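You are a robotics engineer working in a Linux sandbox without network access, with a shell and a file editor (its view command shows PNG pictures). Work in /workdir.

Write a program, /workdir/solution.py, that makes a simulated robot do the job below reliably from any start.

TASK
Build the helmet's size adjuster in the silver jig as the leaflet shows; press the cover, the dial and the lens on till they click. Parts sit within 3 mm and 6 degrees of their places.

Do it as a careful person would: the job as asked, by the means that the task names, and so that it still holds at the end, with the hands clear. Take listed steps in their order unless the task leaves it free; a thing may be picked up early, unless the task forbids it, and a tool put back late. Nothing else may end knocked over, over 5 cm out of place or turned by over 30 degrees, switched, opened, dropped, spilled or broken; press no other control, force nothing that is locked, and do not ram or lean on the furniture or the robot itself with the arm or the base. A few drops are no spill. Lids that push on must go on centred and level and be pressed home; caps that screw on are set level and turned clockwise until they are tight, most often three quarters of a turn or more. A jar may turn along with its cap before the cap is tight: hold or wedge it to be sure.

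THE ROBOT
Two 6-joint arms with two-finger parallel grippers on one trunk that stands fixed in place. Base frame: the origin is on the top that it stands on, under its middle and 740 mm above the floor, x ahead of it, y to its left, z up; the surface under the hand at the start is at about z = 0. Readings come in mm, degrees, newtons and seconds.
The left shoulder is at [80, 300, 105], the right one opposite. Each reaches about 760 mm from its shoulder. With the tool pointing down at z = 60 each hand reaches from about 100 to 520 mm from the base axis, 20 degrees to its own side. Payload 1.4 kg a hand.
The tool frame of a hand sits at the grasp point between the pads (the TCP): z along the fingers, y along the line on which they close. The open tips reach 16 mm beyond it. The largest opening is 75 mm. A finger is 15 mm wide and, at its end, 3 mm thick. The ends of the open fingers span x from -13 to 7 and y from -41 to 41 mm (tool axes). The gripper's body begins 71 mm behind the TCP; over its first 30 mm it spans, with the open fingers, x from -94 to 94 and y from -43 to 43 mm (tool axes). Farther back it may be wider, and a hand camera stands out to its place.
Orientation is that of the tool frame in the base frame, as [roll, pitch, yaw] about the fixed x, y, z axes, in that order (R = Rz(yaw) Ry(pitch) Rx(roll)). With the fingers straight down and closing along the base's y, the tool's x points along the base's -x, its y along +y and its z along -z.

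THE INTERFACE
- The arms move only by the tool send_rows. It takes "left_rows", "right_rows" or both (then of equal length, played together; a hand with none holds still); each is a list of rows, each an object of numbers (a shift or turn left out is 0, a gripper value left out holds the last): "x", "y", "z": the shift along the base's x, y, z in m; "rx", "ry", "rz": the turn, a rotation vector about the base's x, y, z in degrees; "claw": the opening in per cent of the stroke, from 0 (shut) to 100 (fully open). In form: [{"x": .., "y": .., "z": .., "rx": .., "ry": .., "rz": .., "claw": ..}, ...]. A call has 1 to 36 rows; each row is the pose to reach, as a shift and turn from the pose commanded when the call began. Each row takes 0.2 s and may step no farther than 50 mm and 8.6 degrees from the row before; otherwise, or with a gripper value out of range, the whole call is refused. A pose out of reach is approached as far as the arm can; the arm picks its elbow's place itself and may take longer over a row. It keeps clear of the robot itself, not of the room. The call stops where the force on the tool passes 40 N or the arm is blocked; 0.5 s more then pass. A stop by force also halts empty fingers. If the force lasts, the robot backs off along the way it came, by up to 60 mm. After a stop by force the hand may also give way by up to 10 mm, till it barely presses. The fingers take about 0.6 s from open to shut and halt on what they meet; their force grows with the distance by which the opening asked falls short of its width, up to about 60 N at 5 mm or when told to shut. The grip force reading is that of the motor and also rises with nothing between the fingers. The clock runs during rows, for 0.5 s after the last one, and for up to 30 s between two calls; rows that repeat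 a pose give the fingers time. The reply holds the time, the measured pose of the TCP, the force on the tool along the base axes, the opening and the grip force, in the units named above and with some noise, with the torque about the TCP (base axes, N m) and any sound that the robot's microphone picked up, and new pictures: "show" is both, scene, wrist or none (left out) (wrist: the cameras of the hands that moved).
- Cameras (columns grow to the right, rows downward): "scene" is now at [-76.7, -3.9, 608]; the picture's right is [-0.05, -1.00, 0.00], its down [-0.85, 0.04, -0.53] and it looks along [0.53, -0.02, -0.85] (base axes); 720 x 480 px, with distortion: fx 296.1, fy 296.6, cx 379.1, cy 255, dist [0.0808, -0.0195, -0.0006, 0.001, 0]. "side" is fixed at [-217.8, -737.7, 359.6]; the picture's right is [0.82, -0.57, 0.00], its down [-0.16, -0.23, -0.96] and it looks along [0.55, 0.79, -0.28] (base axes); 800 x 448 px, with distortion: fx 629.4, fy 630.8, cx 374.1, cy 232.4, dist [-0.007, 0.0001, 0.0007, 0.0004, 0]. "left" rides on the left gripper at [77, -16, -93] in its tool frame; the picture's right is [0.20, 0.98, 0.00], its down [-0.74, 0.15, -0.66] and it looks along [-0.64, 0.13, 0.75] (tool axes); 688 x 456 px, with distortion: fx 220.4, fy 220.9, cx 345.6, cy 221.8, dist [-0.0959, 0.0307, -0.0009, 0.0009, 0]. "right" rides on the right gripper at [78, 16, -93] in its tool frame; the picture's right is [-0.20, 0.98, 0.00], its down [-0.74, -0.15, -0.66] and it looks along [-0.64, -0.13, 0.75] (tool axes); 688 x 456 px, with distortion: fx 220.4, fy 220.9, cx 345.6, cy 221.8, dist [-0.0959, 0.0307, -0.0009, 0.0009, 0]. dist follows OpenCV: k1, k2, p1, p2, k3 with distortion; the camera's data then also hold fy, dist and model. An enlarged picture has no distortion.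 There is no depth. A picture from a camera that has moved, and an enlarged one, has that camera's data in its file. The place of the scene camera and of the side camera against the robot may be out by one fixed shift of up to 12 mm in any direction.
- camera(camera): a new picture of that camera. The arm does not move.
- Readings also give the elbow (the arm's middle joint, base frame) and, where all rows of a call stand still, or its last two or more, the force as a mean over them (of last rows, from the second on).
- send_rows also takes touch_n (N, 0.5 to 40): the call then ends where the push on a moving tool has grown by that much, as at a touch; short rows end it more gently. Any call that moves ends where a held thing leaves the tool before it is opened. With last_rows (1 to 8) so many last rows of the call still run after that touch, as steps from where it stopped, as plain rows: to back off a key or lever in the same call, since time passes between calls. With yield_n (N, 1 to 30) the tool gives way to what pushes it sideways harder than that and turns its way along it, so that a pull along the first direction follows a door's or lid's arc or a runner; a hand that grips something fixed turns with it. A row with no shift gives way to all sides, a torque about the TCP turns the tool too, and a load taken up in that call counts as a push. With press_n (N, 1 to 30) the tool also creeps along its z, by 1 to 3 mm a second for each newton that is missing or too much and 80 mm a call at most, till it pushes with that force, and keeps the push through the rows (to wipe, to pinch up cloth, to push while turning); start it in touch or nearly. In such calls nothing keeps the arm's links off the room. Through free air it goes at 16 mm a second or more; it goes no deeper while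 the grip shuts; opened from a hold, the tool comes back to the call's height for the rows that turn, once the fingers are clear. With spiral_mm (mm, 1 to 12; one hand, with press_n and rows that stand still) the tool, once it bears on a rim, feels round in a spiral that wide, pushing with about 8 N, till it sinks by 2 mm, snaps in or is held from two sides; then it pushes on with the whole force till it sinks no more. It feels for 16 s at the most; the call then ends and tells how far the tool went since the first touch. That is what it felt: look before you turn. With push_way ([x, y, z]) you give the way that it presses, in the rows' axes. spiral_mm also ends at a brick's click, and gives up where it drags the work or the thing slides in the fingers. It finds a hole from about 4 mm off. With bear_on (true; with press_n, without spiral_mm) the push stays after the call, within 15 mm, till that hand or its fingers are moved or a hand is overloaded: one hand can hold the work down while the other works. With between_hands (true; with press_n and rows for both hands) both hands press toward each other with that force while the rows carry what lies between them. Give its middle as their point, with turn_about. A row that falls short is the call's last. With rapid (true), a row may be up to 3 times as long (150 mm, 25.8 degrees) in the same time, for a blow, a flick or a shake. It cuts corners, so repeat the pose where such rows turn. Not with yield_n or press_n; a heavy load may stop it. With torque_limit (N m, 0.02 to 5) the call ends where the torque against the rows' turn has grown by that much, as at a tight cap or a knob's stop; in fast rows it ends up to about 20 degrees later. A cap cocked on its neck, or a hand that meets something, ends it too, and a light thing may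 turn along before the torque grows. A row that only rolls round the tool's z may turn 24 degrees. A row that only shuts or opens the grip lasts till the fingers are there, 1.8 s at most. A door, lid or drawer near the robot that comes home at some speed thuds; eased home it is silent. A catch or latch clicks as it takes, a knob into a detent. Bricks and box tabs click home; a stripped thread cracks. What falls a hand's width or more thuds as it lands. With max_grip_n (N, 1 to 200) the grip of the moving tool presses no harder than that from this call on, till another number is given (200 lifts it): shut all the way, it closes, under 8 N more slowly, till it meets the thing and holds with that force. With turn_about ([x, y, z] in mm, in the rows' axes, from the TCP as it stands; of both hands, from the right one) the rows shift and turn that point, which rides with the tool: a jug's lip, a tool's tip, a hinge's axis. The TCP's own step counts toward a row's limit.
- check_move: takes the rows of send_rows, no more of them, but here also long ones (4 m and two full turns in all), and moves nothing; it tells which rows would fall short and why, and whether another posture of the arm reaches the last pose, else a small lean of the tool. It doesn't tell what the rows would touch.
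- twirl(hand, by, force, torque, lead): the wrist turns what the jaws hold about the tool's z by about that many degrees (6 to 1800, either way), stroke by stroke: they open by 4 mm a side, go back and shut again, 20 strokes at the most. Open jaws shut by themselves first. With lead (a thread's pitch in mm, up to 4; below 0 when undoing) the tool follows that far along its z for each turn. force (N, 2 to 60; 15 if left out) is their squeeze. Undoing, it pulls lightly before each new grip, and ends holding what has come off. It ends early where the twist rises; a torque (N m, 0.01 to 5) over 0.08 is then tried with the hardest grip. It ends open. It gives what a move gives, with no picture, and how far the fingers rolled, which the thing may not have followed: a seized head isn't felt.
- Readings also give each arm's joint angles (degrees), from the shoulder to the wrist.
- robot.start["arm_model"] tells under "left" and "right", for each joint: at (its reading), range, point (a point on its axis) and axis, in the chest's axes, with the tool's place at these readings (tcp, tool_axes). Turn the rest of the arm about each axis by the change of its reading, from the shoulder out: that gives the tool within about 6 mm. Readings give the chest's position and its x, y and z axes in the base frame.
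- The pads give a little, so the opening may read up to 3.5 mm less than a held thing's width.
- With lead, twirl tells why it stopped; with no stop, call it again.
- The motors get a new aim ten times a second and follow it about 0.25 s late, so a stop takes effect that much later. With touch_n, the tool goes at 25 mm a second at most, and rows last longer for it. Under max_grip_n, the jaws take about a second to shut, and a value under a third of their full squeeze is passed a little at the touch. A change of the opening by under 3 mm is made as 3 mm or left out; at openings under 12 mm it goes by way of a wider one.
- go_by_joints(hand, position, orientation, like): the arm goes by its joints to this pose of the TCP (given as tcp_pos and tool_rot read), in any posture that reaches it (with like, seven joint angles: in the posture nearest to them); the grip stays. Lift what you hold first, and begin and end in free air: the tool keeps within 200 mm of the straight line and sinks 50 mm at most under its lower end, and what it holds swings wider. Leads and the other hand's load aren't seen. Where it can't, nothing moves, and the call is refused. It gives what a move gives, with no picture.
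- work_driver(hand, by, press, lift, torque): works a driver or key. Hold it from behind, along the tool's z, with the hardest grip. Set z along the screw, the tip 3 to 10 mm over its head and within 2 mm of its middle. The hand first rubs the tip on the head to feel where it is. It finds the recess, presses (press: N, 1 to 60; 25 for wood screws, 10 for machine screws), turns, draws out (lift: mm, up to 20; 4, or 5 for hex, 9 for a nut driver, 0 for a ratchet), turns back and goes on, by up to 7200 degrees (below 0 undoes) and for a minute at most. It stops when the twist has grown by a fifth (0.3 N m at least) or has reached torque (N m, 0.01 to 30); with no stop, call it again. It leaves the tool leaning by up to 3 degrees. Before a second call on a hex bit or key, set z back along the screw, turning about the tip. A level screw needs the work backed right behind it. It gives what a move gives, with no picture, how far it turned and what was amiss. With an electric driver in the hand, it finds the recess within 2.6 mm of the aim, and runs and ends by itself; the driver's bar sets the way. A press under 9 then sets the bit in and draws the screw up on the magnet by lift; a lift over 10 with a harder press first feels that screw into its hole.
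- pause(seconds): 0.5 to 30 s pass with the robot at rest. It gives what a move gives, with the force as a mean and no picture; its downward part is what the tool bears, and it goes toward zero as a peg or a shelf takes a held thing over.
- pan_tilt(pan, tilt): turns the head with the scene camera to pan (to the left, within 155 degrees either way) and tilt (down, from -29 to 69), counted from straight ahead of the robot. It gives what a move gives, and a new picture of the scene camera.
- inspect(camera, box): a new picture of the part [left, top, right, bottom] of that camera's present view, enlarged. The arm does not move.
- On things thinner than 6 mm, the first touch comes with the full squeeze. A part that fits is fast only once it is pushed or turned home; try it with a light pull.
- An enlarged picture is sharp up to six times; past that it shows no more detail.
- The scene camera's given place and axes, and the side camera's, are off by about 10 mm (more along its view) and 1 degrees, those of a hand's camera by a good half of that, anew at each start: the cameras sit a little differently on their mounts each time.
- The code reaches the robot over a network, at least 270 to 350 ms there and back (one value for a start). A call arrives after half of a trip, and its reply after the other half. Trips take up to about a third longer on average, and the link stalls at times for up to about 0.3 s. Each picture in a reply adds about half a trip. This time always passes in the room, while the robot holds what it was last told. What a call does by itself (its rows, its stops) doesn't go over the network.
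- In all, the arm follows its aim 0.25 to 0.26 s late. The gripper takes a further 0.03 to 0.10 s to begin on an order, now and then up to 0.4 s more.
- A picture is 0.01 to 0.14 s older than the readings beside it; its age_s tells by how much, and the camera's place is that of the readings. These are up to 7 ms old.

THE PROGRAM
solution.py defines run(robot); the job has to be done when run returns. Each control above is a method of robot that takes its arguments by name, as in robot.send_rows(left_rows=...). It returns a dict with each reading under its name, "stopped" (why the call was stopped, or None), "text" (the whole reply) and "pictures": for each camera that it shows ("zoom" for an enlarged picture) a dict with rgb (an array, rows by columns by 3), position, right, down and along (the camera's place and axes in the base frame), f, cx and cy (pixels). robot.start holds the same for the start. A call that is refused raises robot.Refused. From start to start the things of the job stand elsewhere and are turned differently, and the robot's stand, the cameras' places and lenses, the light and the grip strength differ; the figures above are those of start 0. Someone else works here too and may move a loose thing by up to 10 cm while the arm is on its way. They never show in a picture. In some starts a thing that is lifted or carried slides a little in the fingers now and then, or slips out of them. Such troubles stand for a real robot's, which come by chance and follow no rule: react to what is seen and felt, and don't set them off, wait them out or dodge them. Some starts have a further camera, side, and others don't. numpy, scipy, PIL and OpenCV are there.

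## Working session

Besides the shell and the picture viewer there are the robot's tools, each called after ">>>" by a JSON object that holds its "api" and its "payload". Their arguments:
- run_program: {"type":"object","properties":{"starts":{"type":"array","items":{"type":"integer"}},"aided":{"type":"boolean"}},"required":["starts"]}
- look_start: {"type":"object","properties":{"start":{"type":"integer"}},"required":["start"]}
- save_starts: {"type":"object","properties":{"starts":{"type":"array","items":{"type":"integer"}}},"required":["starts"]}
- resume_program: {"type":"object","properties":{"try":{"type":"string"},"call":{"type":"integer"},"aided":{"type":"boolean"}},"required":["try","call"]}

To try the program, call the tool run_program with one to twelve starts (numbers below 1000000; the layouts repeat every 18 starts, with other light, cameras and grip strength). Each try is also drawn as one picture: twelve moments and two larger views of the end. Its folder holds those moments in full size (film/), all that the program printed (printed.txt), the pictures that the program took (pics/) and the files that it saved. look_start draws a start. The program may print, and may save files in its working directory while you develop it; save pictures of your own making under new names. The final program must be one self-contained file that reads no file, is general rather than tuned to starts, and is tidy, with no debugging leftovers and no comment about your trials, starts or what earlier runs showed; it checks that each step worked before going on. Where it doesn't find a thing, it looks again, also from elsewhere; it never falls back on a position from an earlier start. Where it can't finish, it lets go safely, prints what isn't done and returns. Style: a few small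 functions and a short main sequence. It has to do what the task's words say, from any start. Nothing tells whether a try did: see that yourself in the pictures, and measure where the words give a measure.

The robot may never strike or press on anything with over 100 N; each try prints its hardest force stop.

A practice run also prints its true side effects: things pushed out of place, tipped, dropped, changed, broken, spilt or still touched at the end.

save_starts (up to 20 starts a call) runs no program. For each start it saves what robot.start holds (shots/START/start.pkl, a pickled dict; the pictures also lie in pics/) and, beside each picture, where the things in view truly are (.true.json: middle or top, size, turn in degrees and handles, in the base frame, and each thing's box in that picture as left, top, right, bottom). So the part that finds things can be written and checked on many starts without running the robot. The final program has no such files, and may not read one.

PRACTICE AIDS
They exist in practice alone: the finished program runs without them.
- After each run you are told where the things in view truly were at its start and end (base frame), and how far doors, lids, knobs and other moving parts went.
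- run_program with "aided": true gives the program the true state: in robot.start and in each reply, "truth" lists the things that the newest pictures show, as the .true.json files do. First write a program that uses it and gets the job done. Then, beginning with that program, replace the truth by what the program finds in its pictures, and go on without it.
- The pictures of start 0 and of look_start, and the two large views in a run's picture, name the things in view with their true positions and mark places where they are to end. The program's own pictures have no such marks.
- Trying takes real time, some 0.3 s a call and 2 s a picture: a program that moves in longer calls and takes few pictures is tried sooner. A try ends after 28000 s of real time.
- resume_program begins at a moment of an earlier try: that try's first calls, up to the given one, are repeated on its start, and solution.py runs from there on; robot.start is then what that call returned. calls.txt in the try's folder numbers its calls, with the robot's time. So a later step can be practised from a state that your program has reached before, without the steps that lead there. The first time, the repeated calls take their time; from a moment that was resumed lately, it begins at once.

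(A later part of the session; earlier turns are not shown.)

```bash
cd /workdir && wc -l src/*.py && cat src/g_job.py
```

```text
   87 src/a_geom.py
  258 src/b_vision.py
  187 src/c_shapes.py
  210 src/d_arm.py
   45 src/dev0.py
   71 src/devlog.py
  176 src/e_find.py
  158 src/f_plan.py
  442 src/g_job.py
   51 src/kin0.py
 1685 total


# ---------------------------------------------------------------- keeping track of the bench

PARKED = (120, 280, 180)  # swing outward, radius and height of the wrist
LOOKOUTS = PARKED, (0, 380, 175)
SWEEP = [(x, y, 0) for x in (50, 220, 400) for y in (-480, -290, -100, 100, 290, 480) if (x, abs(y)) != (50, 290)]
CONFIRMED = 0.47  # a part counts as seen where this share of its edges shows


@dataclass
class Held:
    arm: Arm
    part: Part
    hold: np.ndarray    # the part's pose in the tool frame
    share: float = 1.0  # the share of its edges that showed there

    def pose(self):
        return self.arm.pose() @ self.hold

    def tool_for(self, T, height=0.0):
        return raised(T @ inv(self.hold), height)


class Bench:
    """The robot, and what it knows of the things before it."""

    def __init__(self, robot):
        self.arms = [Arm(robot, side) for side in ("left", "right")]
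        self.scene, self.scene_error = Camera(robot, "scene"), np.eye(4)
        self.stand, self.leaflet, self.jig, *self.trays = fixtures()
        self.parts = parts()
        self.things = [self.stand, self.leaflet, self.jig, *self.trays, *self.parts]
        self.planner = Planner(self.arms, self.things)
        self.held = None
        robot.pan_tilt(pan=0, tilt=60)

    def loose(self):
        return [part for part in self.parts if not part.fitted]

    def assembly(self):
        """The shape of the jig with the parts in it."""
        shape = jig_shape()
        for part in self.parts:
            if part.fitted:
                shape.join(part.detail, inv(self.jig.pose) @ part.pose)
        return shape

    def base_of(self, part):
        return next((other for other in self.parts if other.name == part.onto), None)

    def go(self, arm, goal, opening=None):
        load = (self.held.part, self.held.hold) if self.held and self.held.arm is arm else ()
        arm.follow(self.planner.route(arm, goal, *load), opening)
        log_arm(arm, "go room %.0f" % self.planner.route_room, gap(goal, arm.pose()))  #DEV

    def park(self, arm, place=PARKED):
        goal = arm.tool([place[0] * arm.sign, *place[1:], 0, 0, 0])
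        if norm(gap(arm.pose(), goal)) > 40:
            self.go(arm, goal)

    def overview(self):
        """A picture of the whole bench, tied to the base frame by the arms' base plates."""
        view = self.scene.panorama()
        T, share = locate(self.stand.shape, view, np.eye(4), 50, (12, 12, 15, 0.7, 0.7, 1), 2)
        if share > 0.65:
            self.scene_error = T
        view.T = inv(self.scene_error) @ view.T
        return view

    def search(self, view):
        """Look in a view for all that hasn't been seen clearly; the plain grey parts come last."""
        search = Search(view, [(self.stand.shape, np.eye(4), -20)] + [(arm.bulk(), np.eye(4), 0) for arm in self.arms])
        loose, supports = sorted(self.loose(), key=lambda part: part.colour is None), []
        for thing in [thing for thing in self.things if thing not in loose] + loose:
            if thing.clarity < 1:
                clarity, T = search.find(thing, supports if thing in loose else [])
                if T is not None and clarity > thing.clarity:
                    thing.clarity, thing.pose = clarity, T
            if thing.clarity > 0:
                search.claim(thing)
                if thing is self.leaflet:
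                    search.masks.append((thing.shape, thing.pose, 0))
                elif thing not in loose or thing.edge and thing.colour:
                    supports.append(thing)
        log_search(self, view)  #DEV

    def survey(self, wanted):
        """Find the loose things anew, with the arms in one place after the other till the wanted ones are clear."""
        for thing in self.leaflet, *self.loose():
            thing.clarity = 0.0
        for place in LOOKOUTS:
            for arm in self.arms:
                self.park(arm, place)
            self.search(self.overview())
            if all(thing.clarity >= 1 for thing in wanted):
                break
        if self.jig.pose is None:
            raise Trouble("the jig isn't to be seen")
        self.jig.pose = upright((*self.jig.pose[:2, 3], 0), yaw_of(self.jig.pose) % 180 - 180)
        bands = [part for part in self.loose() if part.rests is PROPPED and part.clarity >= 1]
        for band, T in zip(bands, sorted((band.pose for band in bands), key=lambda T: norm(gap(T, self.jig.pose)[:2]))):
            band.pose = T

    def look_down(self, place):
        """The nearer arm, and a search in its camera's view from above a place, with the things known there."""
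        arm = min(self.arms, key=lambda arm: norm(arm.shoulder - place))
        self.employ(arm)
        x, y, _ = place - arm.shoulder
        swing = np.clip(math.degrees(math.atan2(y, x)), -135, 135)
        self.go(arm, arm.tool([swing, np.clip(math.hypot(x, y) + 50, 240, 400), 160, 0, 0, 0]), 75)
        view = arm.look(around(place, 130))
        masks = [(self.stand.shape, np.eye(4), -20), (self.leaflet.shape, self.leaflet.pose, 0), *view.screens]
        search, known = Search(view, [mask for mask in masks if mask[1] is not None]), []
        for thing in self.jig, *self.trays, *self.parts:
            if thing.clarity >= 1 and norm(thing.pose[:3, 3] - place) < 330:
                T, share = locate(thing.shape, view, thing.pose, 18, (8, 8, 3, 1.5, 1.5, 3))
                known.append(replace(thing, pose=T if share > 0.4 else thing.pose))
                search.claim(known[-1])
        return arm, search, known

    def scout(self, part):
        """Look for a part with the hands' cameras: first where it seemed to be, then all over the bench."""
        guess = (self.jig.pose if part.pose is None else part.pose)[:3, 3] * (1, 1, 0)
        part.clarity = 0.0
        for place in sorted([guess, *np.array(SWEEP, float)], key=lambda place: norm(place - guess)):
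            arm, search, known = self.look_down(place)
            clarity, T = search.find(part, known)
            log_scout(search.view, part, known, clarity, T)  #DEV
            if clarity > 0.6:
                part.pose = T
                if sight_part(arm, part, rough=True) > CONFIRMED + 0.08:
                    part.clarity = max(1, clarity)
                    return
        raise Trouble(f"the {part.name} isn't to be seen")

    def sight_jig(self, arm, view, rough=False):
        """Correct the arm, and its view, by where that shows the jig with the parts in it."""
        search = (30, (10, 10, 4, 2, 2, 4), 10) if rough else (8, (3, 3, 1.5, 0.7, 0.7, 1))
        seen, share = locate(self.assembly(), view, self.jig.pose, *search)
        log_fit("jig", view, self.assembly(), self.jig.pose, seen, share)  #DEV
        if share < 0.36:
            raise Trouble("the jig doesn't look as it should")
        arm.correct(seen, self.jig.pose)
        shift = self.jig.pose @ inv(seen)
        view.T, view.screens = shift @ view.T, [(shape, shift @ T, margin) for shape, T, margin in view.screens]

    def employ(self, arm):
        """Get the other arm out of the way, and let this one take its bearings if it has none."""
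        self.park(next(other for other in self.arms if other is not arm))
        if not arm.oriented:
            x, y, _ = self.jig.pose[:3, 3] - arm.shoulder
            arm.calibrate()
            self.go(arm, arm.tool([math.degrees(math.atan2(y, x)), min(math.hypot(x, y) - 10, 400), 150, 0, 0, 0]))
            self.sight_jig(arm, arm.look(around(apply(self.jig.pose, [(-110, 0, 12), (110, 0, 12)]), 45)), rough=True)
            arm.oriented = True
            log("  error", arm.side, arm.error)  #DEV


# ---------------------------------------------------------------- picking up and setting down

def extent(part, T, margin):
    return around(apply(T, part.shape.corners()), margin)


def gripping(arm, part):
    return -5 < arm.opening() - part.grip[2] < 3


def sight_part(arm, part, rough):
    """Measure with the hand's camera where a part lies. Returns the share of its edges that showed."""
    view, spin = arm.look(extent(part, part.pose, 22 if rough else 5)), 12 if len(part.turns) > 2 else 6
    if rough:
        roll, pitch = np.minimum(12, 400 / np.abs(part.shape.points).max(axis=0)[1::-1])
        leans = [rot("x", a) for a in (0, roll, -roll)] + [rot("y", a) for a in (pitch, -pitch)]
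        if part.rests is PROPPED or tilt_of(part.pose) > 70:
            leans += [R @ rot("z" if part.rests is PROPPED else "x", 180) for R in leans]
        seen, share = locate(part.detail, view, part.pose, 25, (10, 10, 7, 3, 3, 4), spin, leans)
    else:
        seen, share = locate(part.detail, view, part.pose, 4, (2, 2, 1, 1.5, 1.5, 2))
    log_fit(part.name + (" rough" if rough else " fine"), view, part.detail, part.pose, seen, share)  #DEV
    if share < CONFIRMED:
        part.misses.append(part.pose[:3, 3])
    else:
        part.pose = seen
    return share


def sight_held(held, view):
    """Measure how a part sits in the fingers; if it doesn't show as well as before, it may have slid."""
    shape, expected = held.part.detail, held.pose()
    seen, share = fit(shape, [view], expected, (0.7, 0.7, 0.5, 1, 1, 1), (3, 2, 1.5, 1, 1))
    if share < 0.85 * held.share:
        leans = [rot(held.hold[1, :3], angle) for angle in (0, 5, -5, 11, -11, 18, -18)]
        seen, share = max((seen, share), locate(shape, view, expected, 8, [2] * 6, 0, leans), key=lambda f: f[1])
    log_fit(held.part.name + " held", view, shape, expected, seen, share)  #DEV
    if share < CONFIRMED or not gripping(held.arm, held.part):
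        raise Trouble(f"the {held.part.name} isn't held as it should be")
    held.hold, held.share = inv(held.arm.pose()) @ seen, share


def approach(bench, part):
    """Bring an open hand just over a part. Returns the arm, and the grasp."""
    clear = part.shape.corners()[:, 2].max() - part.grip[1] + 3
    for _ in range(3):
        arm, grasp, _ = bench.planner.pick(part, bench.jig.pose)
        log_plan(bench, part, arm, grasp)  #DEV
        bench.employ(arm)
        thought = part.pose
        part.attempts.append((arm, (thought @ grasp)[:3, :3]))
        bench.go(arm, backed(thought @ grasp, clear + 20), part.grip[2] + GAP)
        if sight_part(arm, part, rough=True) < CONFIRMED:
            part.attempts.pop()
            break
        twist = upright((0, 0, 0), -yaw_of(inv(thought) @ part.pose) * (len(part.turns) > 2))
        if norm(gap(thought, part.pose @ twist)) < 12 and arm.slack(part.pose @ twist @ grasp) > 1:
            arm.settle(backed(part.pose @ twist @ grasp, clear), 1.5, 2, 1.5)
            return arm, twist @ grasp
        part.attempts.pop()
    raise Trouble(f"the {part.name} isn't where it seemed to be")


def take(bench, part):
    """Pick a part up."""
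    arm, grasp = approach(bench, part)
    if sight_part(arm, part, rough=False) < CONFIRMED:
        raise Trouble(f"the {part.name} isn't where it was")
    arm.move(backed(part.pose @ grasp, 3), 0.3)
    arm.settle(part.pose @ grasp, 1.0, 0.8, 1.2, tries=5)
    held = Held(arm, part, inv(arm.pose()) @ part.pose)
    log_arm(arm, "grasp", gap(part.pose @ grasp, arm.pose()))  #DEV
    arm.grip(0)
    log_arm(arm, "shut")  #DEV
    if not gripping(arm, part):
        raise Trouble(f"the fingers missed the {part.name}")
    bench.held = held
    arm.move(raised(arm.pose(), 28))
    sight_held(held, arm.look(extent(part, held.pose(), 6)))
    part.attempts.pop()
    return held


def let_go(bench):
    arm, part = bench.held.arm, bench.held.part
    arm.ease()
    arm.grip(max(arm.opening() + 6, part.grip[2] + GAP))
    log_arm(arm, "open")  #DEV
    bench.held = None
    arm.move(backed(arm.pose(), 32))


def set_down(bench, held):
    """Put the held part in a free place on the bench."""
    arm, goal = held.arm, bench.planner.spot(held.arm, held.part, held.hold, bench.jig.pose)
    log("  spot", goal[:3, 3], round(yaw_of(goal)), round(tilt_of(goal)))  #DEV
    bench.go(arm, held.tool_for(goal, 28))
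    arm.settle(held.tool_for(goal, 7), 3, 2, 3)
    for _ in range(3):
        if arm.load() < 3:
            arm.press(3, rows=6)
            log_arm(arm, "touch", gap(goal, held.pose()))  #DEV
    held.part.pose = upright((*held.pose()[:2, 3], 0), yaw_of(held.pose()))
    let_go(bench)


def free_hands(bench):
    """Put down what is held, and take the hands away from the work."""
    held = bench.held
    if held and held.arm.opening() > 3:
        held.arm.ease()
        held.arm.move(raised(held.arm.pose(), 25))
        set_down(bench, held)
    bench.held = None
    for arm in bench.arms:
        if arm.pose()[2, 3] < 70:
            arm.ease()
            arm.grip(arm.opening() + 8)
            arm.move(backed(arm.pose(), 32))


# ---------------------------------------------------------------- building

PROBES = [rot("z", a) @ (r, 0, 0) for r, angles in ((0, (0, 0)), (1.2, (0, 120, 240, 60, 180, 300)),
                                                     (2.2, (30, 150, 270, 90, 210, 330))) for a in angles]


def jig_view(bench, arm, part, T):
    reach = 42 if len(part.turns) > 2 else 75
    return arm.look(np.r_[extent(part, T, 5), around(apply(bench.jig.pose, (0, 0, 22)), reach)])


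def sight_seated(bench, part, view, T, reach):
    """Where a part shows that sits at the height of T, and the share of its edges that show."""
    view.screens.append((bench.assembly(), bench.jig.pose, -0.2))
    spin = 12 * (len(part.turns) > 2)
    seen, share = locate(part.detail, view, T, reach, (0.7, 0.7, 0.1, 0.1, 0.1, 3 if spin else 1), spin)
    log_fit(part.name + " seated", view, part.detail, T, seen, share)  #DEV
    return upright((*seen[:2, 3], T[2, 3]), yaw_of(seen)), share


def align(bench, held, goal, height):
    """Bring the held part to this height over its seat, and look at it and at what it goes onto.
    Returns how much that told."""
    held.arm.settle(held.tool_for(goal, height), 1.2, 1.5, 1.0, tries=4)
    before, view = held.pose(), jig_view(bench, held.arm, held.part, held.pose())
    sight_held(held, view)
    view.screens.append((held.part.detail, held.pose(), 1.0))
    bench.sight_jig(held.arm, view)
    base = bench.base_of(held.part)
    if base:
        T, share = sight_seated(bench, base, view, base.pose, 1)
        if share > CONFIRMED and norm(gap(bench.jig.pose, T)[:2]) < 2:
            base.pose = T
        goal[:2, 3] = base.pose[:2, 3]
    return norm(gap(before, held.pose()))


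def lower(held, goal):
    """Lower the held part till it bears on something. Returns whether it went into its seat."""
    arm, entry = held.arm, held.part.entry
    limit = goal[2, 3] + (3.5 if held.part.push else 2.5)
    arm.settle(held.tool_for(goal, entry + 3), 0.5, 1.2, 0.4, tries=5)
    log_arm(arm, "ready", gap(goal, held.pose()))  #DEV
    for height in np.linspace(entry + 3, 0, math.ceil(entry / 6 + 1.5))[1:]:
        if arm.load() < 4:
            arm.move(held.tool_for(goal, height), 0.15)
            log_arm(arm, "down %.0f" % height, gap(goal, held.pose()))  #DEV
    arm.press(6)
    log_arm(arm, "press", gap(goal, held.pose()))  #DEV
    return held.pose()[2, 3] < limit


def insert(bench, held, goal):
    """Put the held part into its seat and let go of it. If it catches, lift it and try a little to the side."""
    arm, part = held.arm, held.part
    hover = max(part.entry + 16, bench.assembly().corners()[:, 2].max() - goal[2, 3] + 10)
    bench.go(arm, held.tool_for(goal, hover))
    align(bench, held, goal, hover)
    for offset in PROBES:
        log("  probe", offset)  #DEV
        for _ in range(3):
            if align(bench, held, goal, part.entry + 4) < 2.0:
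                break
        if lower(held, moved(goal, offset)):
            part.pose = held.pose()
            return let_go(bench)
        arm.ease()
        arm.move(raised(arm.pose(), 5))
    raise Trouble(f"the {part.name} won't go in")


def check(bench, arm, part, goal):
    """Look whether a part sits in its seat; one that sits too high or askew seems to lie to the side."""
    view, expected = jig_view(bench, arm, part, goal), raised(goal, 1.2 * bool(part.push and not arm.clicked))
    view.screens.append((part.detail, expected, 1.0))
    bench.sight_jig(arm, view)
    view.screens.pop()
    T, share = sight_seated(bench, part, view, expected, 5)
    miss = gap(expected, T)
    if share < CONFIRMED or norm(miss[:2]) > 2.4 or abs(miss[5]) > 4 and len(part.turns) < 3:
        raise Trouble(f"the {part.name} doesn't sit right")
    part.pose = upright(goal[:3, 3] + 0.7 * miss[:3], yaw_of(T))


def press_home(arm, part, goal):
    """Press on the middle of a part with the fingertips till it clicks."""
    opening, level = part.push
    turns = [downward(yaw, tilt) for yaw in range(0, 360, 15) for tilt in (0, 8, 16)]
    T = min((pose(R, apply(goal, (0, 0, level)) - R @ FINGERTIP) for R in turns),
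            key=lambda T: strain(arm, T, raised(T, 25)) + lean_of(T) + 0.1 * norm(gap(T, arm.pose())[3:]))
    arm.follow(arm.between(arm.pose(), raised(T, 22), 0.5), opening)
    arm.settle(raised(T, 5), 0.8, 1.5, 3)
    for force, rows in (5, 6), (14, 6), (24, 8), (30, 14):
        if not arm.clicked:
            arm.press(force, rows)
            log_arm(arm, "push %d" % force, gap(T, arm.pose()))  #DEV
    for _ in range(5):
        if not arm.clicked and arm.load() < 35 and not arm.reply["stopped"]:
            arm.send([np.r_[0, 0, -2.0 * k, 0, 0, 0] for k in (1, 2, 2)])
            log_arm(arm, "more", gap(T, arm.pose()))  #DEV
    arm.ease()
    log_arm(arm, "eased", gap(T, arm.pose()))  #DEV
    arm.move(raised(arm.pose(), 25))
    if not arm.clicked:
        raise Trouble(f"the {part.name} didn't click")


def advance(bench, part):
    """Carry a part, or one that is in its way, to its next place."""
    planner, jig = bench.planner, bench.jig.pose
    if part.clarity < 1.2 or tilt_of(part.pose) > 70:
        bench.scout(part)
    blocker = (planner.in_the_way(part, part.pose, 0) or planner.in_the_way(part, raised(jig @ part.seat, -5), 5)
               or planner.pick(part, jig)[2])
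    held = take(bench, blocker or part)
    cost, goal, blocker = planner.seating(held.arm, held.part, held.hold, jig)
    log("  seating %.0f" % cost, blocker and blocker.name)  #DEV
    if held.part is not part or cost == math.inf or blocker:
        return set_down(bench, held)
    held.arm.clicked = False
    insert(bench, held, goal)
    check(bench, held.arm, part, goal)
    if part.push and not held.arm.clicked:
        press_home(held.arm, part, part.pose)
    part.fitted, part.clarity = True, math.inf


def fit_part(bench, part):
    troubled = False
    for _ in range(10):
        try:
            if troubled:
                free_hands(bench)
                bench.survey([part])
                troubled = False
            snapshot(bench, part)  #DEV
            advance(bench, part)
        except Trouble as trouble:
            print(f"Trying again, as {trouble}.")
            log("TROUBLE", trouble)  #DEV
            troubled = True
        if part.fitted:
            return
    raise Trouble(f"the {part.name} could not be fitted")


def run(robot):
    robot = Counted(robot)  #DEV
    if RESUME: return resume(robot)  #DEV
    bench = Bench(robot)
    try:
        bench.survey(bench.things)
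        for part in bench.parts:
            log("==", part.name, "t=%.0f" % max(a.reply["clock"] for a in bench.arms))  #DEV
            fit_part(bench, part)
        print("The size adjuster is built.")
    except Trouble as trouble:
        print(f"Stopped, as {trouble}. Not fitted:", ", ".join(part.name for part in bench.loose()))
        free_hands(bench)
    for arm in bench.arms:
        bench.park(arm)
    log("end t=%.0f" % max(a.reply["clock"] for a in bench.arms))  #DEV
```

```bash
cd /workdir && cat src/e_find.py src/f_plan.py
```

```text
# ---------------------------------------------------------------- finding things in a picture of the bench

LEANING = LEVEL + tuple(rot(rot("z", a)[0], 22) for a in range(0, 360, 45))
PROPPED = (tuple(rot("y", pitch) for pitch in (0, 6, -6, 12, -12, 17, -17))
           + tuple(rot("y", pitch) @ rot("x", roll) for pitch in (0, 8, -8) for roll in (22, -22, 48, -48)))
TOPPLED = LEVEL + tuple(rot("z", a) @ rot("y", 92) for a in range(0, 360, 15))


@dataclass(eq=False)
class Thing:
    name: str
    shape: Shape
    colour: tuple = None  # least and greatest hue, saturation and brightness, against the bench top
    edge: float = 0.0     # it shows a straight edge at least this long (0: it is round)
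    rests: tuple = LEVEL  # the ways in which it may lie
    pose: np.ndarray = None
    clarity: float = 0.0  # how well it showed there; from 1 on there is little doubt
    misses: list = field(default_factory=list)  # places where a closer look didn't find it

    def distance(self, points):
        return self.shape.distance(apply(inv(self.pose), points))


class Search:
    """Finds things in a view, one after the other; the edges of those found no longer count for the rest."""

    def __init__(self, view, masks):
        self.view, self.masks = view, masks
        self.claimed = np.zeros(view.rgb.shape[:2], np.uint8)
        grid = np.mgrid[:view.size[0]:12, :view.size[1]:12].reshape(2, -1).T
        bench = grid[self.in_range(view.on_level(grid, 0))]
        white = np.median(view.rgb[bench[:, 1], bench[:, 0]], axis=0)
        self.hsv = cv2.cvtColor(cv2.GaussianBlur(np.float32(view.rgb / white), (0, 0), 1), cv2.COLOR_RGB2HSV)
        self.scale = view.f / np.median(view.project(view.on_level(bench, 0))[1][:, 2])
        grey = np.uint8(np.clip(view.rgb.mean(axis=2) / white.mean() * 160, 0, 255))
        self.segments = cv2.createLineSegmentDetector(cv2.LSD_REFINE_STD, 0.8, 0.6, 0.8).detect(grey)[0]

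    def in_sight(self, points):
        eye = self.view.T[:3, 3]
        return ~np.any([shape.hides(apply(inv(T), points + (0, 0, 6)), apply(inv(T), eye), grow)
                        for shape, T, grow in self.masks], axis=0)

    def in_range(self, points):
        return (points[:, 0] > -30) & (points[:, 0] < 670) & (np.abs(points[:, 1]) < 600) & self.in_sight(points)

    def at(self, image, pixels):
        u, v = np.clip(pixels, 0, self.view.size - 1).astype(int).T
        return image[v, u]

    def claim(self, thing):
        points = apply(thing.pose, self.view.visible(thing.shape, thing.pose)[0])
        for pixel in self.view.project(points)[0].astype(int):
            cv2.circle(self.claimed, pixel, 3, 1, -1)
        for _, _, corners in thing.shape.solids:
            hull = cv2.convexHull(np.int32(self.view.project(apply(thing.pose, corners))[0]))
            cv2.polylines(self.claimed, [hull], True, 1, 5)
        rows, columns = np.nonzero(self.claimed)
        self.view.maps[:, rows // 2 + MAP_BORDER, columns // 2 + MAP_BORDER] = 0

    def likeness(self, thing):
        """For each pixel, the share of its surroundings that has the thing's colour, or else has edges."""
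        if thing.colour is None:
            image = cv2.resize(self.view.maps.max(axis=0)[MAP_BORDER:-MAP_BORDER, MAP_BORDER:-MAP_BORDER],
                               self.view.size)
        else:
            hue, low, high = self.hsv[..., 0], *np.reshape(thing.colour, (3, 2)).T
            image = ((hue - low[0]) % 360 <= high[0] - low[0]) & cv2.inRange(self.hsv[..., 1:], low[1:], high[1:]) > 0
        return cv2.GaussianBlur(np.float32(image), (0, 0), 6 * self.scale)

    def spot_guesses(self, thing, likeness):
        spots = likeness - cv2.blur(likeness, (int(60 * self.scale),) * 2)
        peaks = np.argwhere((spots == cv2.dilate(spots, np.ones((15, 15), np.uint8))) & (spots > 0.04))[:, ::-1]
        peaks = peaks[self.in_range(self.view.on_level(peaks, 5))]
        for pixel in peaks[np.argsort(-self.at(spots, peaks))[:8 if thing.colour else 50]]:
            for R in thing.rests:
                yield pixel, R

    def edge_guesses(self, thing):
        for ends in np.reshape(self.segments, (-1, 2, 2)):
            a, b = self.view.on_level(ends, 5)
            if norm(a - b) < thing.edge or not self.in_range((a + b)[None] / 2)[0]:
                continue
            if self.at(self.claimed, np.linspace(*ends, 10)).mean() > 0.7:
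                continue
            nx, ny, nz = np.cross(*self.view.rays(ends))
            for R, sense in itertools.product(thing.rests, (-1, 1)):
                swing = math.acos(np.clip(-nz * R[2, 0] / R[0, 0] / math.hypot(nx, ny), -1, 1))
                yield ends.mean(axis=0), rot("z", math.degrees(math.atan2(ny, nx) + sense * swing)) @ R

    def set_down(self, shape, T, supports):
        """T moved along the line of sight to the lowest place where the shape sinks into nothing."""
        sight, points = T[:3, 3] - self.view.T[:3, 3], apply(T, np.r_[shape.points[::3], shape.points[::3] + (0, 0, 2)])
        lifts = np.arange(0, 30, 0.5) - apply(T, shape.corners())[:, 2].min()
        near = [thing for thing in supports if thing.distance(points).min() < 30]
        for step in np.outer(lifts, sight / sight[2]):
            if all(thing.distance(points + step).min() > -1 for thing in near):
                break
        return moved(T, step)

    def find(self, thing, supports):
        """How clearly the picture shows a thing, and its most likely pose (or None)."""
        view, shape, likeness = self.view, thing.shape, self.likeness(thing)
        middle, corners = shape.points.mean(axis=0), shape.corners()

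        def weighed(T, reach):
            T, evidence = view.slide(shape, T, reach)
            centre = apply(T, middle[None])
            tint = min(1, self.at(likeness, view.project(centre)[0])[0] / 0.15) if thing.colour else 1
            facing = min(1, T[:3, 2] @ unit(view.T[:3, 3] - centre[0]) / 0.5) if thing.edge else 1
            odds = (1 if tilt_of(T) < 18 else 0.9) * 0.5 ** sum(norm(T[:2, 3] - p[:2]) < 15 for p in thing.misses)
            return evidence * tint * facing * odds * self.in_range(centre)[0], T

        rough = []
        for pixel, R in self.edge_guesses(thing) if thing.edge else self.spot_guesses(thing, likeness):
            T = pose(R, view.on_level(pixel, (R @ middle)[2] - (corners @ R[2]).min())[0] - R @ middle)
            rough.append(weighed(T, np.abs(corners).max() - thing.edge / 2 + 5 if thing.edge else 6 + 0.6 * corners.max()))
        fits, tried = [(0.35, None)], []
        for _, T in sorted(rough, key=lambda guess: -guess[0]):
            if len(tried) < 12 and all(norm(gap(T, other)) > 4 for other in tried):
                tried.append(T)
                tilt, rise = (5, 8) if thing.rests is PROPPED else (0.3, 0.5) if tilt_of(T) < 1 else (4, 2)
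                for rise, spreads in (rise, (4, 3, 2)), (1, (2, 1.5, 1, 1)):
                    T = view.slide(shape, self.set_down(shape, T, supports), 4)[0]
                    T, share = fit(shape, [view], T, (4, 4, rise, tilt, tilt, 5), spreads)
                if getattr(self, 'verbose', 0): print(thing.name, T[:3, 3], round(yaw_of(T)), round(tilt_of(T)), round(share, 2), round(weighed(T, 0)[0], 1), self.in_sight(apply(T, corners)).mean())  #DEV
                if share > 0.4:
                    shown = self.in_sight(apply(T, corners)).mean()
                    fits.append((weighed(T, 0)[0] * share * shown ** 2 / (1.15 * math.sqrt(corners.max())), T))
        self.fits = sorted(fits, key=lambda found: -found[0])  #DEV
        return max(fits, key=lambda found: found[0])


@dataclass(eq=False)
class Part(Thing):
    detail: Shape = None     # its shape for close looks
    seat: np.ndarray = None  # its place in the jig
    turns: tuple = (0,)      # the turns that leave it looking the same
    grip: tuple = None       # where the fingertips take it (x, z), and its width there
    entry: float = 0.0       # this high above its seat it begins to go in
    onto: str = None         # the part that centres it
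    push: tuple = None       # for pressing it till it clicks: the fingers' opening, and the level that they bear on
    fitted: bool = False
    attempts: list = field(default_factory=list)  # arm and tool orientation of each pick that hasn't succeeded


def fixtures():
    return [Thing("robot", stand_shape(), pose=np.eye(4), clarity=math.inf),
            Thing("leaflet", leaflet_shape(), edge=150),
            Thing("jig", jig_shape(), edge=100),
            Thing("rail tray", rail_tray_shape(), (200, 228, 0.11, 0.3, 0.3, 0.85), edge=60),
            Thing("peg tray", peg_tray_shape(), (200, 228, 0.11, 0.3, 0.2, 0.85), edge=60)]


def parts():
    """The parts, in the leaflet's order."""
    def part(name, detail, colour, seat, turns, grip, entry, rests=LEVEL, shape=None, **more):
        return Part(name, shape or detail, colour, rests=rests, detail=detail, seat=upright(seat[:3], seat[3]),
                    turns=turns, grip=grip, entry=entry, **more)

    any_way = tuple(range(0, 360, 15))
    return [
        part("housing", housing_shape(), (0, 360, 0, 0.15, 0, 0.56), (0, 0, 12, 0), (0, 180), (0, 3, 32.2), 6, edge=25),
        part("left band", band_shape(), None, (-50.4, 0, 14.7, 0), (0,), (-13.4, 6, 12.1), 10.2, PROPPED, edge=40),
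        part("right band", band_shape(), None, (50.4, 0, 17.3, 180), (0,), (-13.4, 6, 12.1), 7.6, PROPPED, edge=40),
        part("pinion", pinion_shape(), None, (0, 0, 14.5, 0), any_way, (0, 11, 11.7), 23.5, TOPPLED,
             sketch(3, (6.7, 0.8, 7.6), (5.7, 7.6, 23.2)), onto="housing"),
        part("cover", cover_shape(), (190, 210, 0.22, 1, 0.4, 2), (0, 0, 15.9, 0), (0, 180), (0, 3.5, 38.8), 14.5, edge=25,
             onto="pinion", push=(21, 9.8)),
        part("ratchet ring", ring_shape(), (14, 35, 0.35, 1, 0.4, 2), (0, 0, 25.85, 0), any_way, (0, 1.8, 24.4), 12, LEANING,
             sketch(6.6, (11.6, 0.5, 6.8)), onto="pinion"),
        part("spacer", spacer_shape(), (33, 52, 0.35, 1, 0.3, 1.5), (0, 0, 32.85, 0), any_way, (0, 1, 19), 5, LEANING, onto="pinion"),
        part("dial", dial_shape(), (262, 292, 0.14, 1, 0.3, 2), (0, 0, 26.9, 0), any_way, (0, 7, 36), 11, onto="pinion", push=(0, 15)),
        part("lamp board", board_shape(), (115, 155, 0.13, 1, 0.3, 2), (0, 0, 41.8, 0), any_way, (0, 5, 20.8), 4.2, onto="dial"),
        part("lens", lens_shape(), (345, 372, 0.4, 1, 0.4, 2), (0, 0, 45.9, 0), any_way, (0, 2.5, 29), 6.7, onto="dial", push=(0, 12))]


# ---------------------------------------------------------------- choosing grasps, places and routes

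GAP = 11.0       # the open fingers are this much wider than a part
REGRASP = 30.0   # the cost of setting a part down to take it anew; costs are about degrees of tilt
FIRST = operator.itemgetter(0)


@functools.cache
def hand_points(shut, opening):
    """Points on the fingers, all along their stroke, and on the gripper's body; and the room that each needs."""
    profile = [(5.6, 16), (0, 16), (-5.2, 16), (-10.7, 10.4), (-16, 4.8), (-27, -7), (-38, -20), (-50, -32),
               (5.6, 8), (5.6, 0), (5.6, -10), (5.6, -30), (5.6, -52), (-8, 3), (-14, -10)]
    fingers = [(x, k * y, z) for x, z in profile for k in (-1, 1)
               for y in np.linspace(shut / 2 + 1, opening / 2 + np.interp(-z, (-16, 10.7, 53), (2.8, 7.6, 25.2)), 3)]
    body = list(itertools.product((-94, -47, 0, 47, 94), (-43, 0, 43), (-71, -105)))
    return np.array(fingers + body), np.r_[np.zeros(len(fingers)), np.full(len(body), 8.0)]


def grasp_of(part, yaw, tilt):
    """The tool's pose in the frame of a part."""
    R, lift = downward(yaw, tilt), 5.5 * abs(math.sin(math.radians(tilt)))
    x, z, _ = part.grip
    return pose(R, (x, 0, z + lift) - R @ FINGERTIP)


def lean_of(T):
    """How far a tool pose leans from pointing straight down."""
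    return 180 - tilt_of(T)


def strain(arm, T, *others):
    """How awkward a tool pose is for an arm, which also has to reach the other poses."""
    slack = min(map(arm.slack, (T, *others)))
    if slack < 2.5:
        return math.inf
    _, radius, _, _, _, roll = arm.posture(T)
    return max(0, 10 - slack) + 0.02 * abs(roll) + 0.02 * abs(radius - 300)


class Planner:
    def __init__(self, arms, things):
        self.arms, self.things = arms, things

    def others(self, part, loose=False):
        return [thing for thing in self.things if thing is not part and thing.pose is not None
                and (not loose or isinstance(thing, Part) and not thing.fitted)]

    def room(self, arm, T, part, opening, load=()):
        """How near the arm and a load (points, tool frame) come to anything but the part, and to what."""
        points, margins = hand_points(part.grip[2] if part else 0, opening)
        bones = arm.bones(T)
        limbs = np.linspace(bones[1:-1], bones[2:], 4).reshape(-1, 3)
        points = np.vstack([apply(T, np.vstack([points, *load])) + (0, 0, 3), limbs])
        margins = np.r_[margins, np.zeros(len(points) - len(margins) - len(limbs)), np.full(len(limbs), 50)]
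        gaps = [((thing.distance(points) - margins).min(), thing) for thing in self.others(part)]
        return min(gaps + [((points[:, 2] - margins).min(), None)], key=FIRST)

    def crowding(self, arm, T, part):
        """The cost of a tight fit for the open hand, and the loose part to be moved first, if there is one."""
        room, thing = self.room(arm, T, part, part.grip[2] + GAP)
        if room < 0.5 and thing in self.others(part, loose=True):
            return 25, thing
        return 7 * max(0, 4 - room) if room > -15 else math.inf, None

    def in_the_way(self, part, T, margin):
        """A loose part that would come within margin of this one, on its way up from T."""
        points = np.vstack([apply(raised(T, height), part.shape.points[::4]) for height in (5, 10, 15)])
        return next((thing for thing in self.others(part, loose=True) if thing.distance(points).min() < margin), None)

    def seating(self, arm, part, hold, jig):
        """Cost and pose for putting a part, held in this way, into the jig; and the part in the way of the hand."""
        goals = [jig @ part.seat @ upright((0, 0, 0), turn) for turn in part.turns]
        lean = lean_of(goals[0] @ inv(hold))
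        costs = [(strain(arm, T, raised(T, part.entry + 22)), goal) for goal in goals for T in [goal @ inv(hold)]]
        cost, goal = min(costs, key=FIRST)
        if lean > 21 or cost == math.inf:
            return math.inf, None, None
        crowding, blocker = self.crowding(arm, goal @ inv(hold), part)
        return (cost + lean + crowding if crowding < 28 else math.inf), goal, blocker

    def grasps(self, part, jig, toppled=False):
        """Every arm and kind of grasp for a part, with the cost of what follows the pick."""
        tilts = (0, 8, -8, 16, -16, 24, -24, 32, 40) if not toppled else (52, -52)
        for arm, yaw, tilt in itertools.product(self.arms, (0,) if len(part.turns) > 1 else (0, 180), tilts):
            grasp = grasp_of(part, yaw, tilt)
            cost, _, blocker = self.seating(arm, part, inv(grasp), jig)
            yield (arm, grasp, cost, blocker) if cost < REGRASP + abs(tilt) + 25 * bool(blocker) else (arm, grasp, REGRASP + abs(tilt), None)

    def best_pick(self, part, place, grasps):
        """Cost, arm, grasp and the part in the way, for the best way to take a part that lies at a place."""
        options, best = [], (math.inf, None, None, None)
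        for (arm, grasp, later, blocker), turn in itertools.product(grasps, part.turns):
            grasp = upright((0, 0, 0), turn) @ grasp
            T = place @ grasp
            cost = later + 0.3 * lean_of(T) + strain(arm, T, backed(T, 40), raised(T, 22))
            cost += sum(25 for other, R in part.attempts if other is arm and norm(rotvec(R.T @ T[:3, :3])) < 20)
            options.append((cost, arm, grasp, blocker))
        for cost, arm, grasp, blocker in sorted(options, key=FIRST):
            if cost < best[0]:
                crowding, neighbour = self.crowding(arm, place @ grasp, part)
                best = min(best, (cost + crowding, arm, grasp, neighbour or blocker), key=FIRST)
        return best

    def pick(self, part, jig):
        """The best arm and grasp for a part, and the part that has to be moved first, if any."""
        cost, *choice = self.best_pick(part, part.pose, list(self.grasps(part, jig, tilt_of(part.pose) > 70)))
        if cost == math.inf:
            raise Trouble(f"the {part.name} is out of reach")
        self.cost = cost  #DEV
        return choice

    def spot(self, arm, part, hold, jig):
        """A free place on the bench for a part held in this way, from which it can well be taken to the jig."""
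        grasps = [grasp for grasp in self.grasps(part, jig) if grasp[2] < REGRASP]
        excess = max(0, lean_of(inv(hold)) - 38)
        lean = rot(unit(np.cross(inv(hold)[:3, 2], (0, 0, -1))), min(excess, 20))
        here, outline, options = arm.pose()[:2, 3], part.shape.points[::5], []
        for x, y in itertools.product(range(130, 470, 30), range(-420, 421, 30)):
            if min(thing.distance(np.array([(x, y, 2.0)])).min() for thing in self.others(part)) > 32:
                for yaw in range(0, 360, 20):
                    goal = upright((x, y, 0), yaw) @ pose(lean, (0, 0, -(outline @ lean[2]).min()))
                    cost = strain(arm, goal @ inv(hold), raised(goal @ inv(hold), 40))
                    options.append((cost + 0.02 * norm(here - (x, y)) + 0.02 * norm(jig[:2, 3] - (x, y)), yaw, goal))
        best, onward = (math.inf, None), {}
        for cost, yaw, goal in sorted(options, key=FIRST):
            if cost >= best[0]:
                break
            key = (*goal[:2, 3], yaw if len(part.turns) < 3 else 0)
            if key not in onward:
                room = min(thing.distance(apply(goal, outline) + (0, 0, 1)).min() for thing in self.others(part))
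                onward[key] = 0.5 * max(0, 35 - room) + 10 * max(0, 15 - room)
                if cost + onward[key] < best[0]:
                    onward[key] += min(60, self.best_pick(part, upright((*goal[:2, 3], 0), yaw), grasps)[0])
            if cost + onward[key] < best[0]:
                cost += onward[key] + self.crowding(arm, raised(goal @ inv(hold), 2), part)[0]
                best = min(best, (cost, goal), key=FIRST)
        if best[1] is None:
            raise Trouble(f"there is no free place for the {part.name}")
        return best[1]

    def route(self, arm, goal, part=None, hold=None):
        """Tool poses up, across and down to the goal, as low as is safe."""
        load = [] if hold is None else [apply(hold, part.shape.points[::12])]
        start, best = arm.pose(), (-math.inf, None)
        for drawn_in, height in itertools.product((math.inf, 300, 220), (55, 80, 105, 135)):
            ends = [arm.lifted(T, height, drawn_in) for T in (start, goal)]
            ways = [arm.lifted(start, height), *ends, arm.lifted(goal, height)]
            across = [T for A, B in zip(ways, ways[1:]) for T in arm.between(A, B)]
            room = min([self.room(arm, T, part if load else None, 50, load)[0] if arm.slack(T) > 0 else -50
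                        for T in across], default=math.inf)
            if room > best[0]:
                best = room, arm.between(start, ways[0], 0.6) + across + arm.between(ways[-1], goal, 0.6)
            if room > 22:
                break
        self.route_room = best[0]  #DEV
        return best[1]
```

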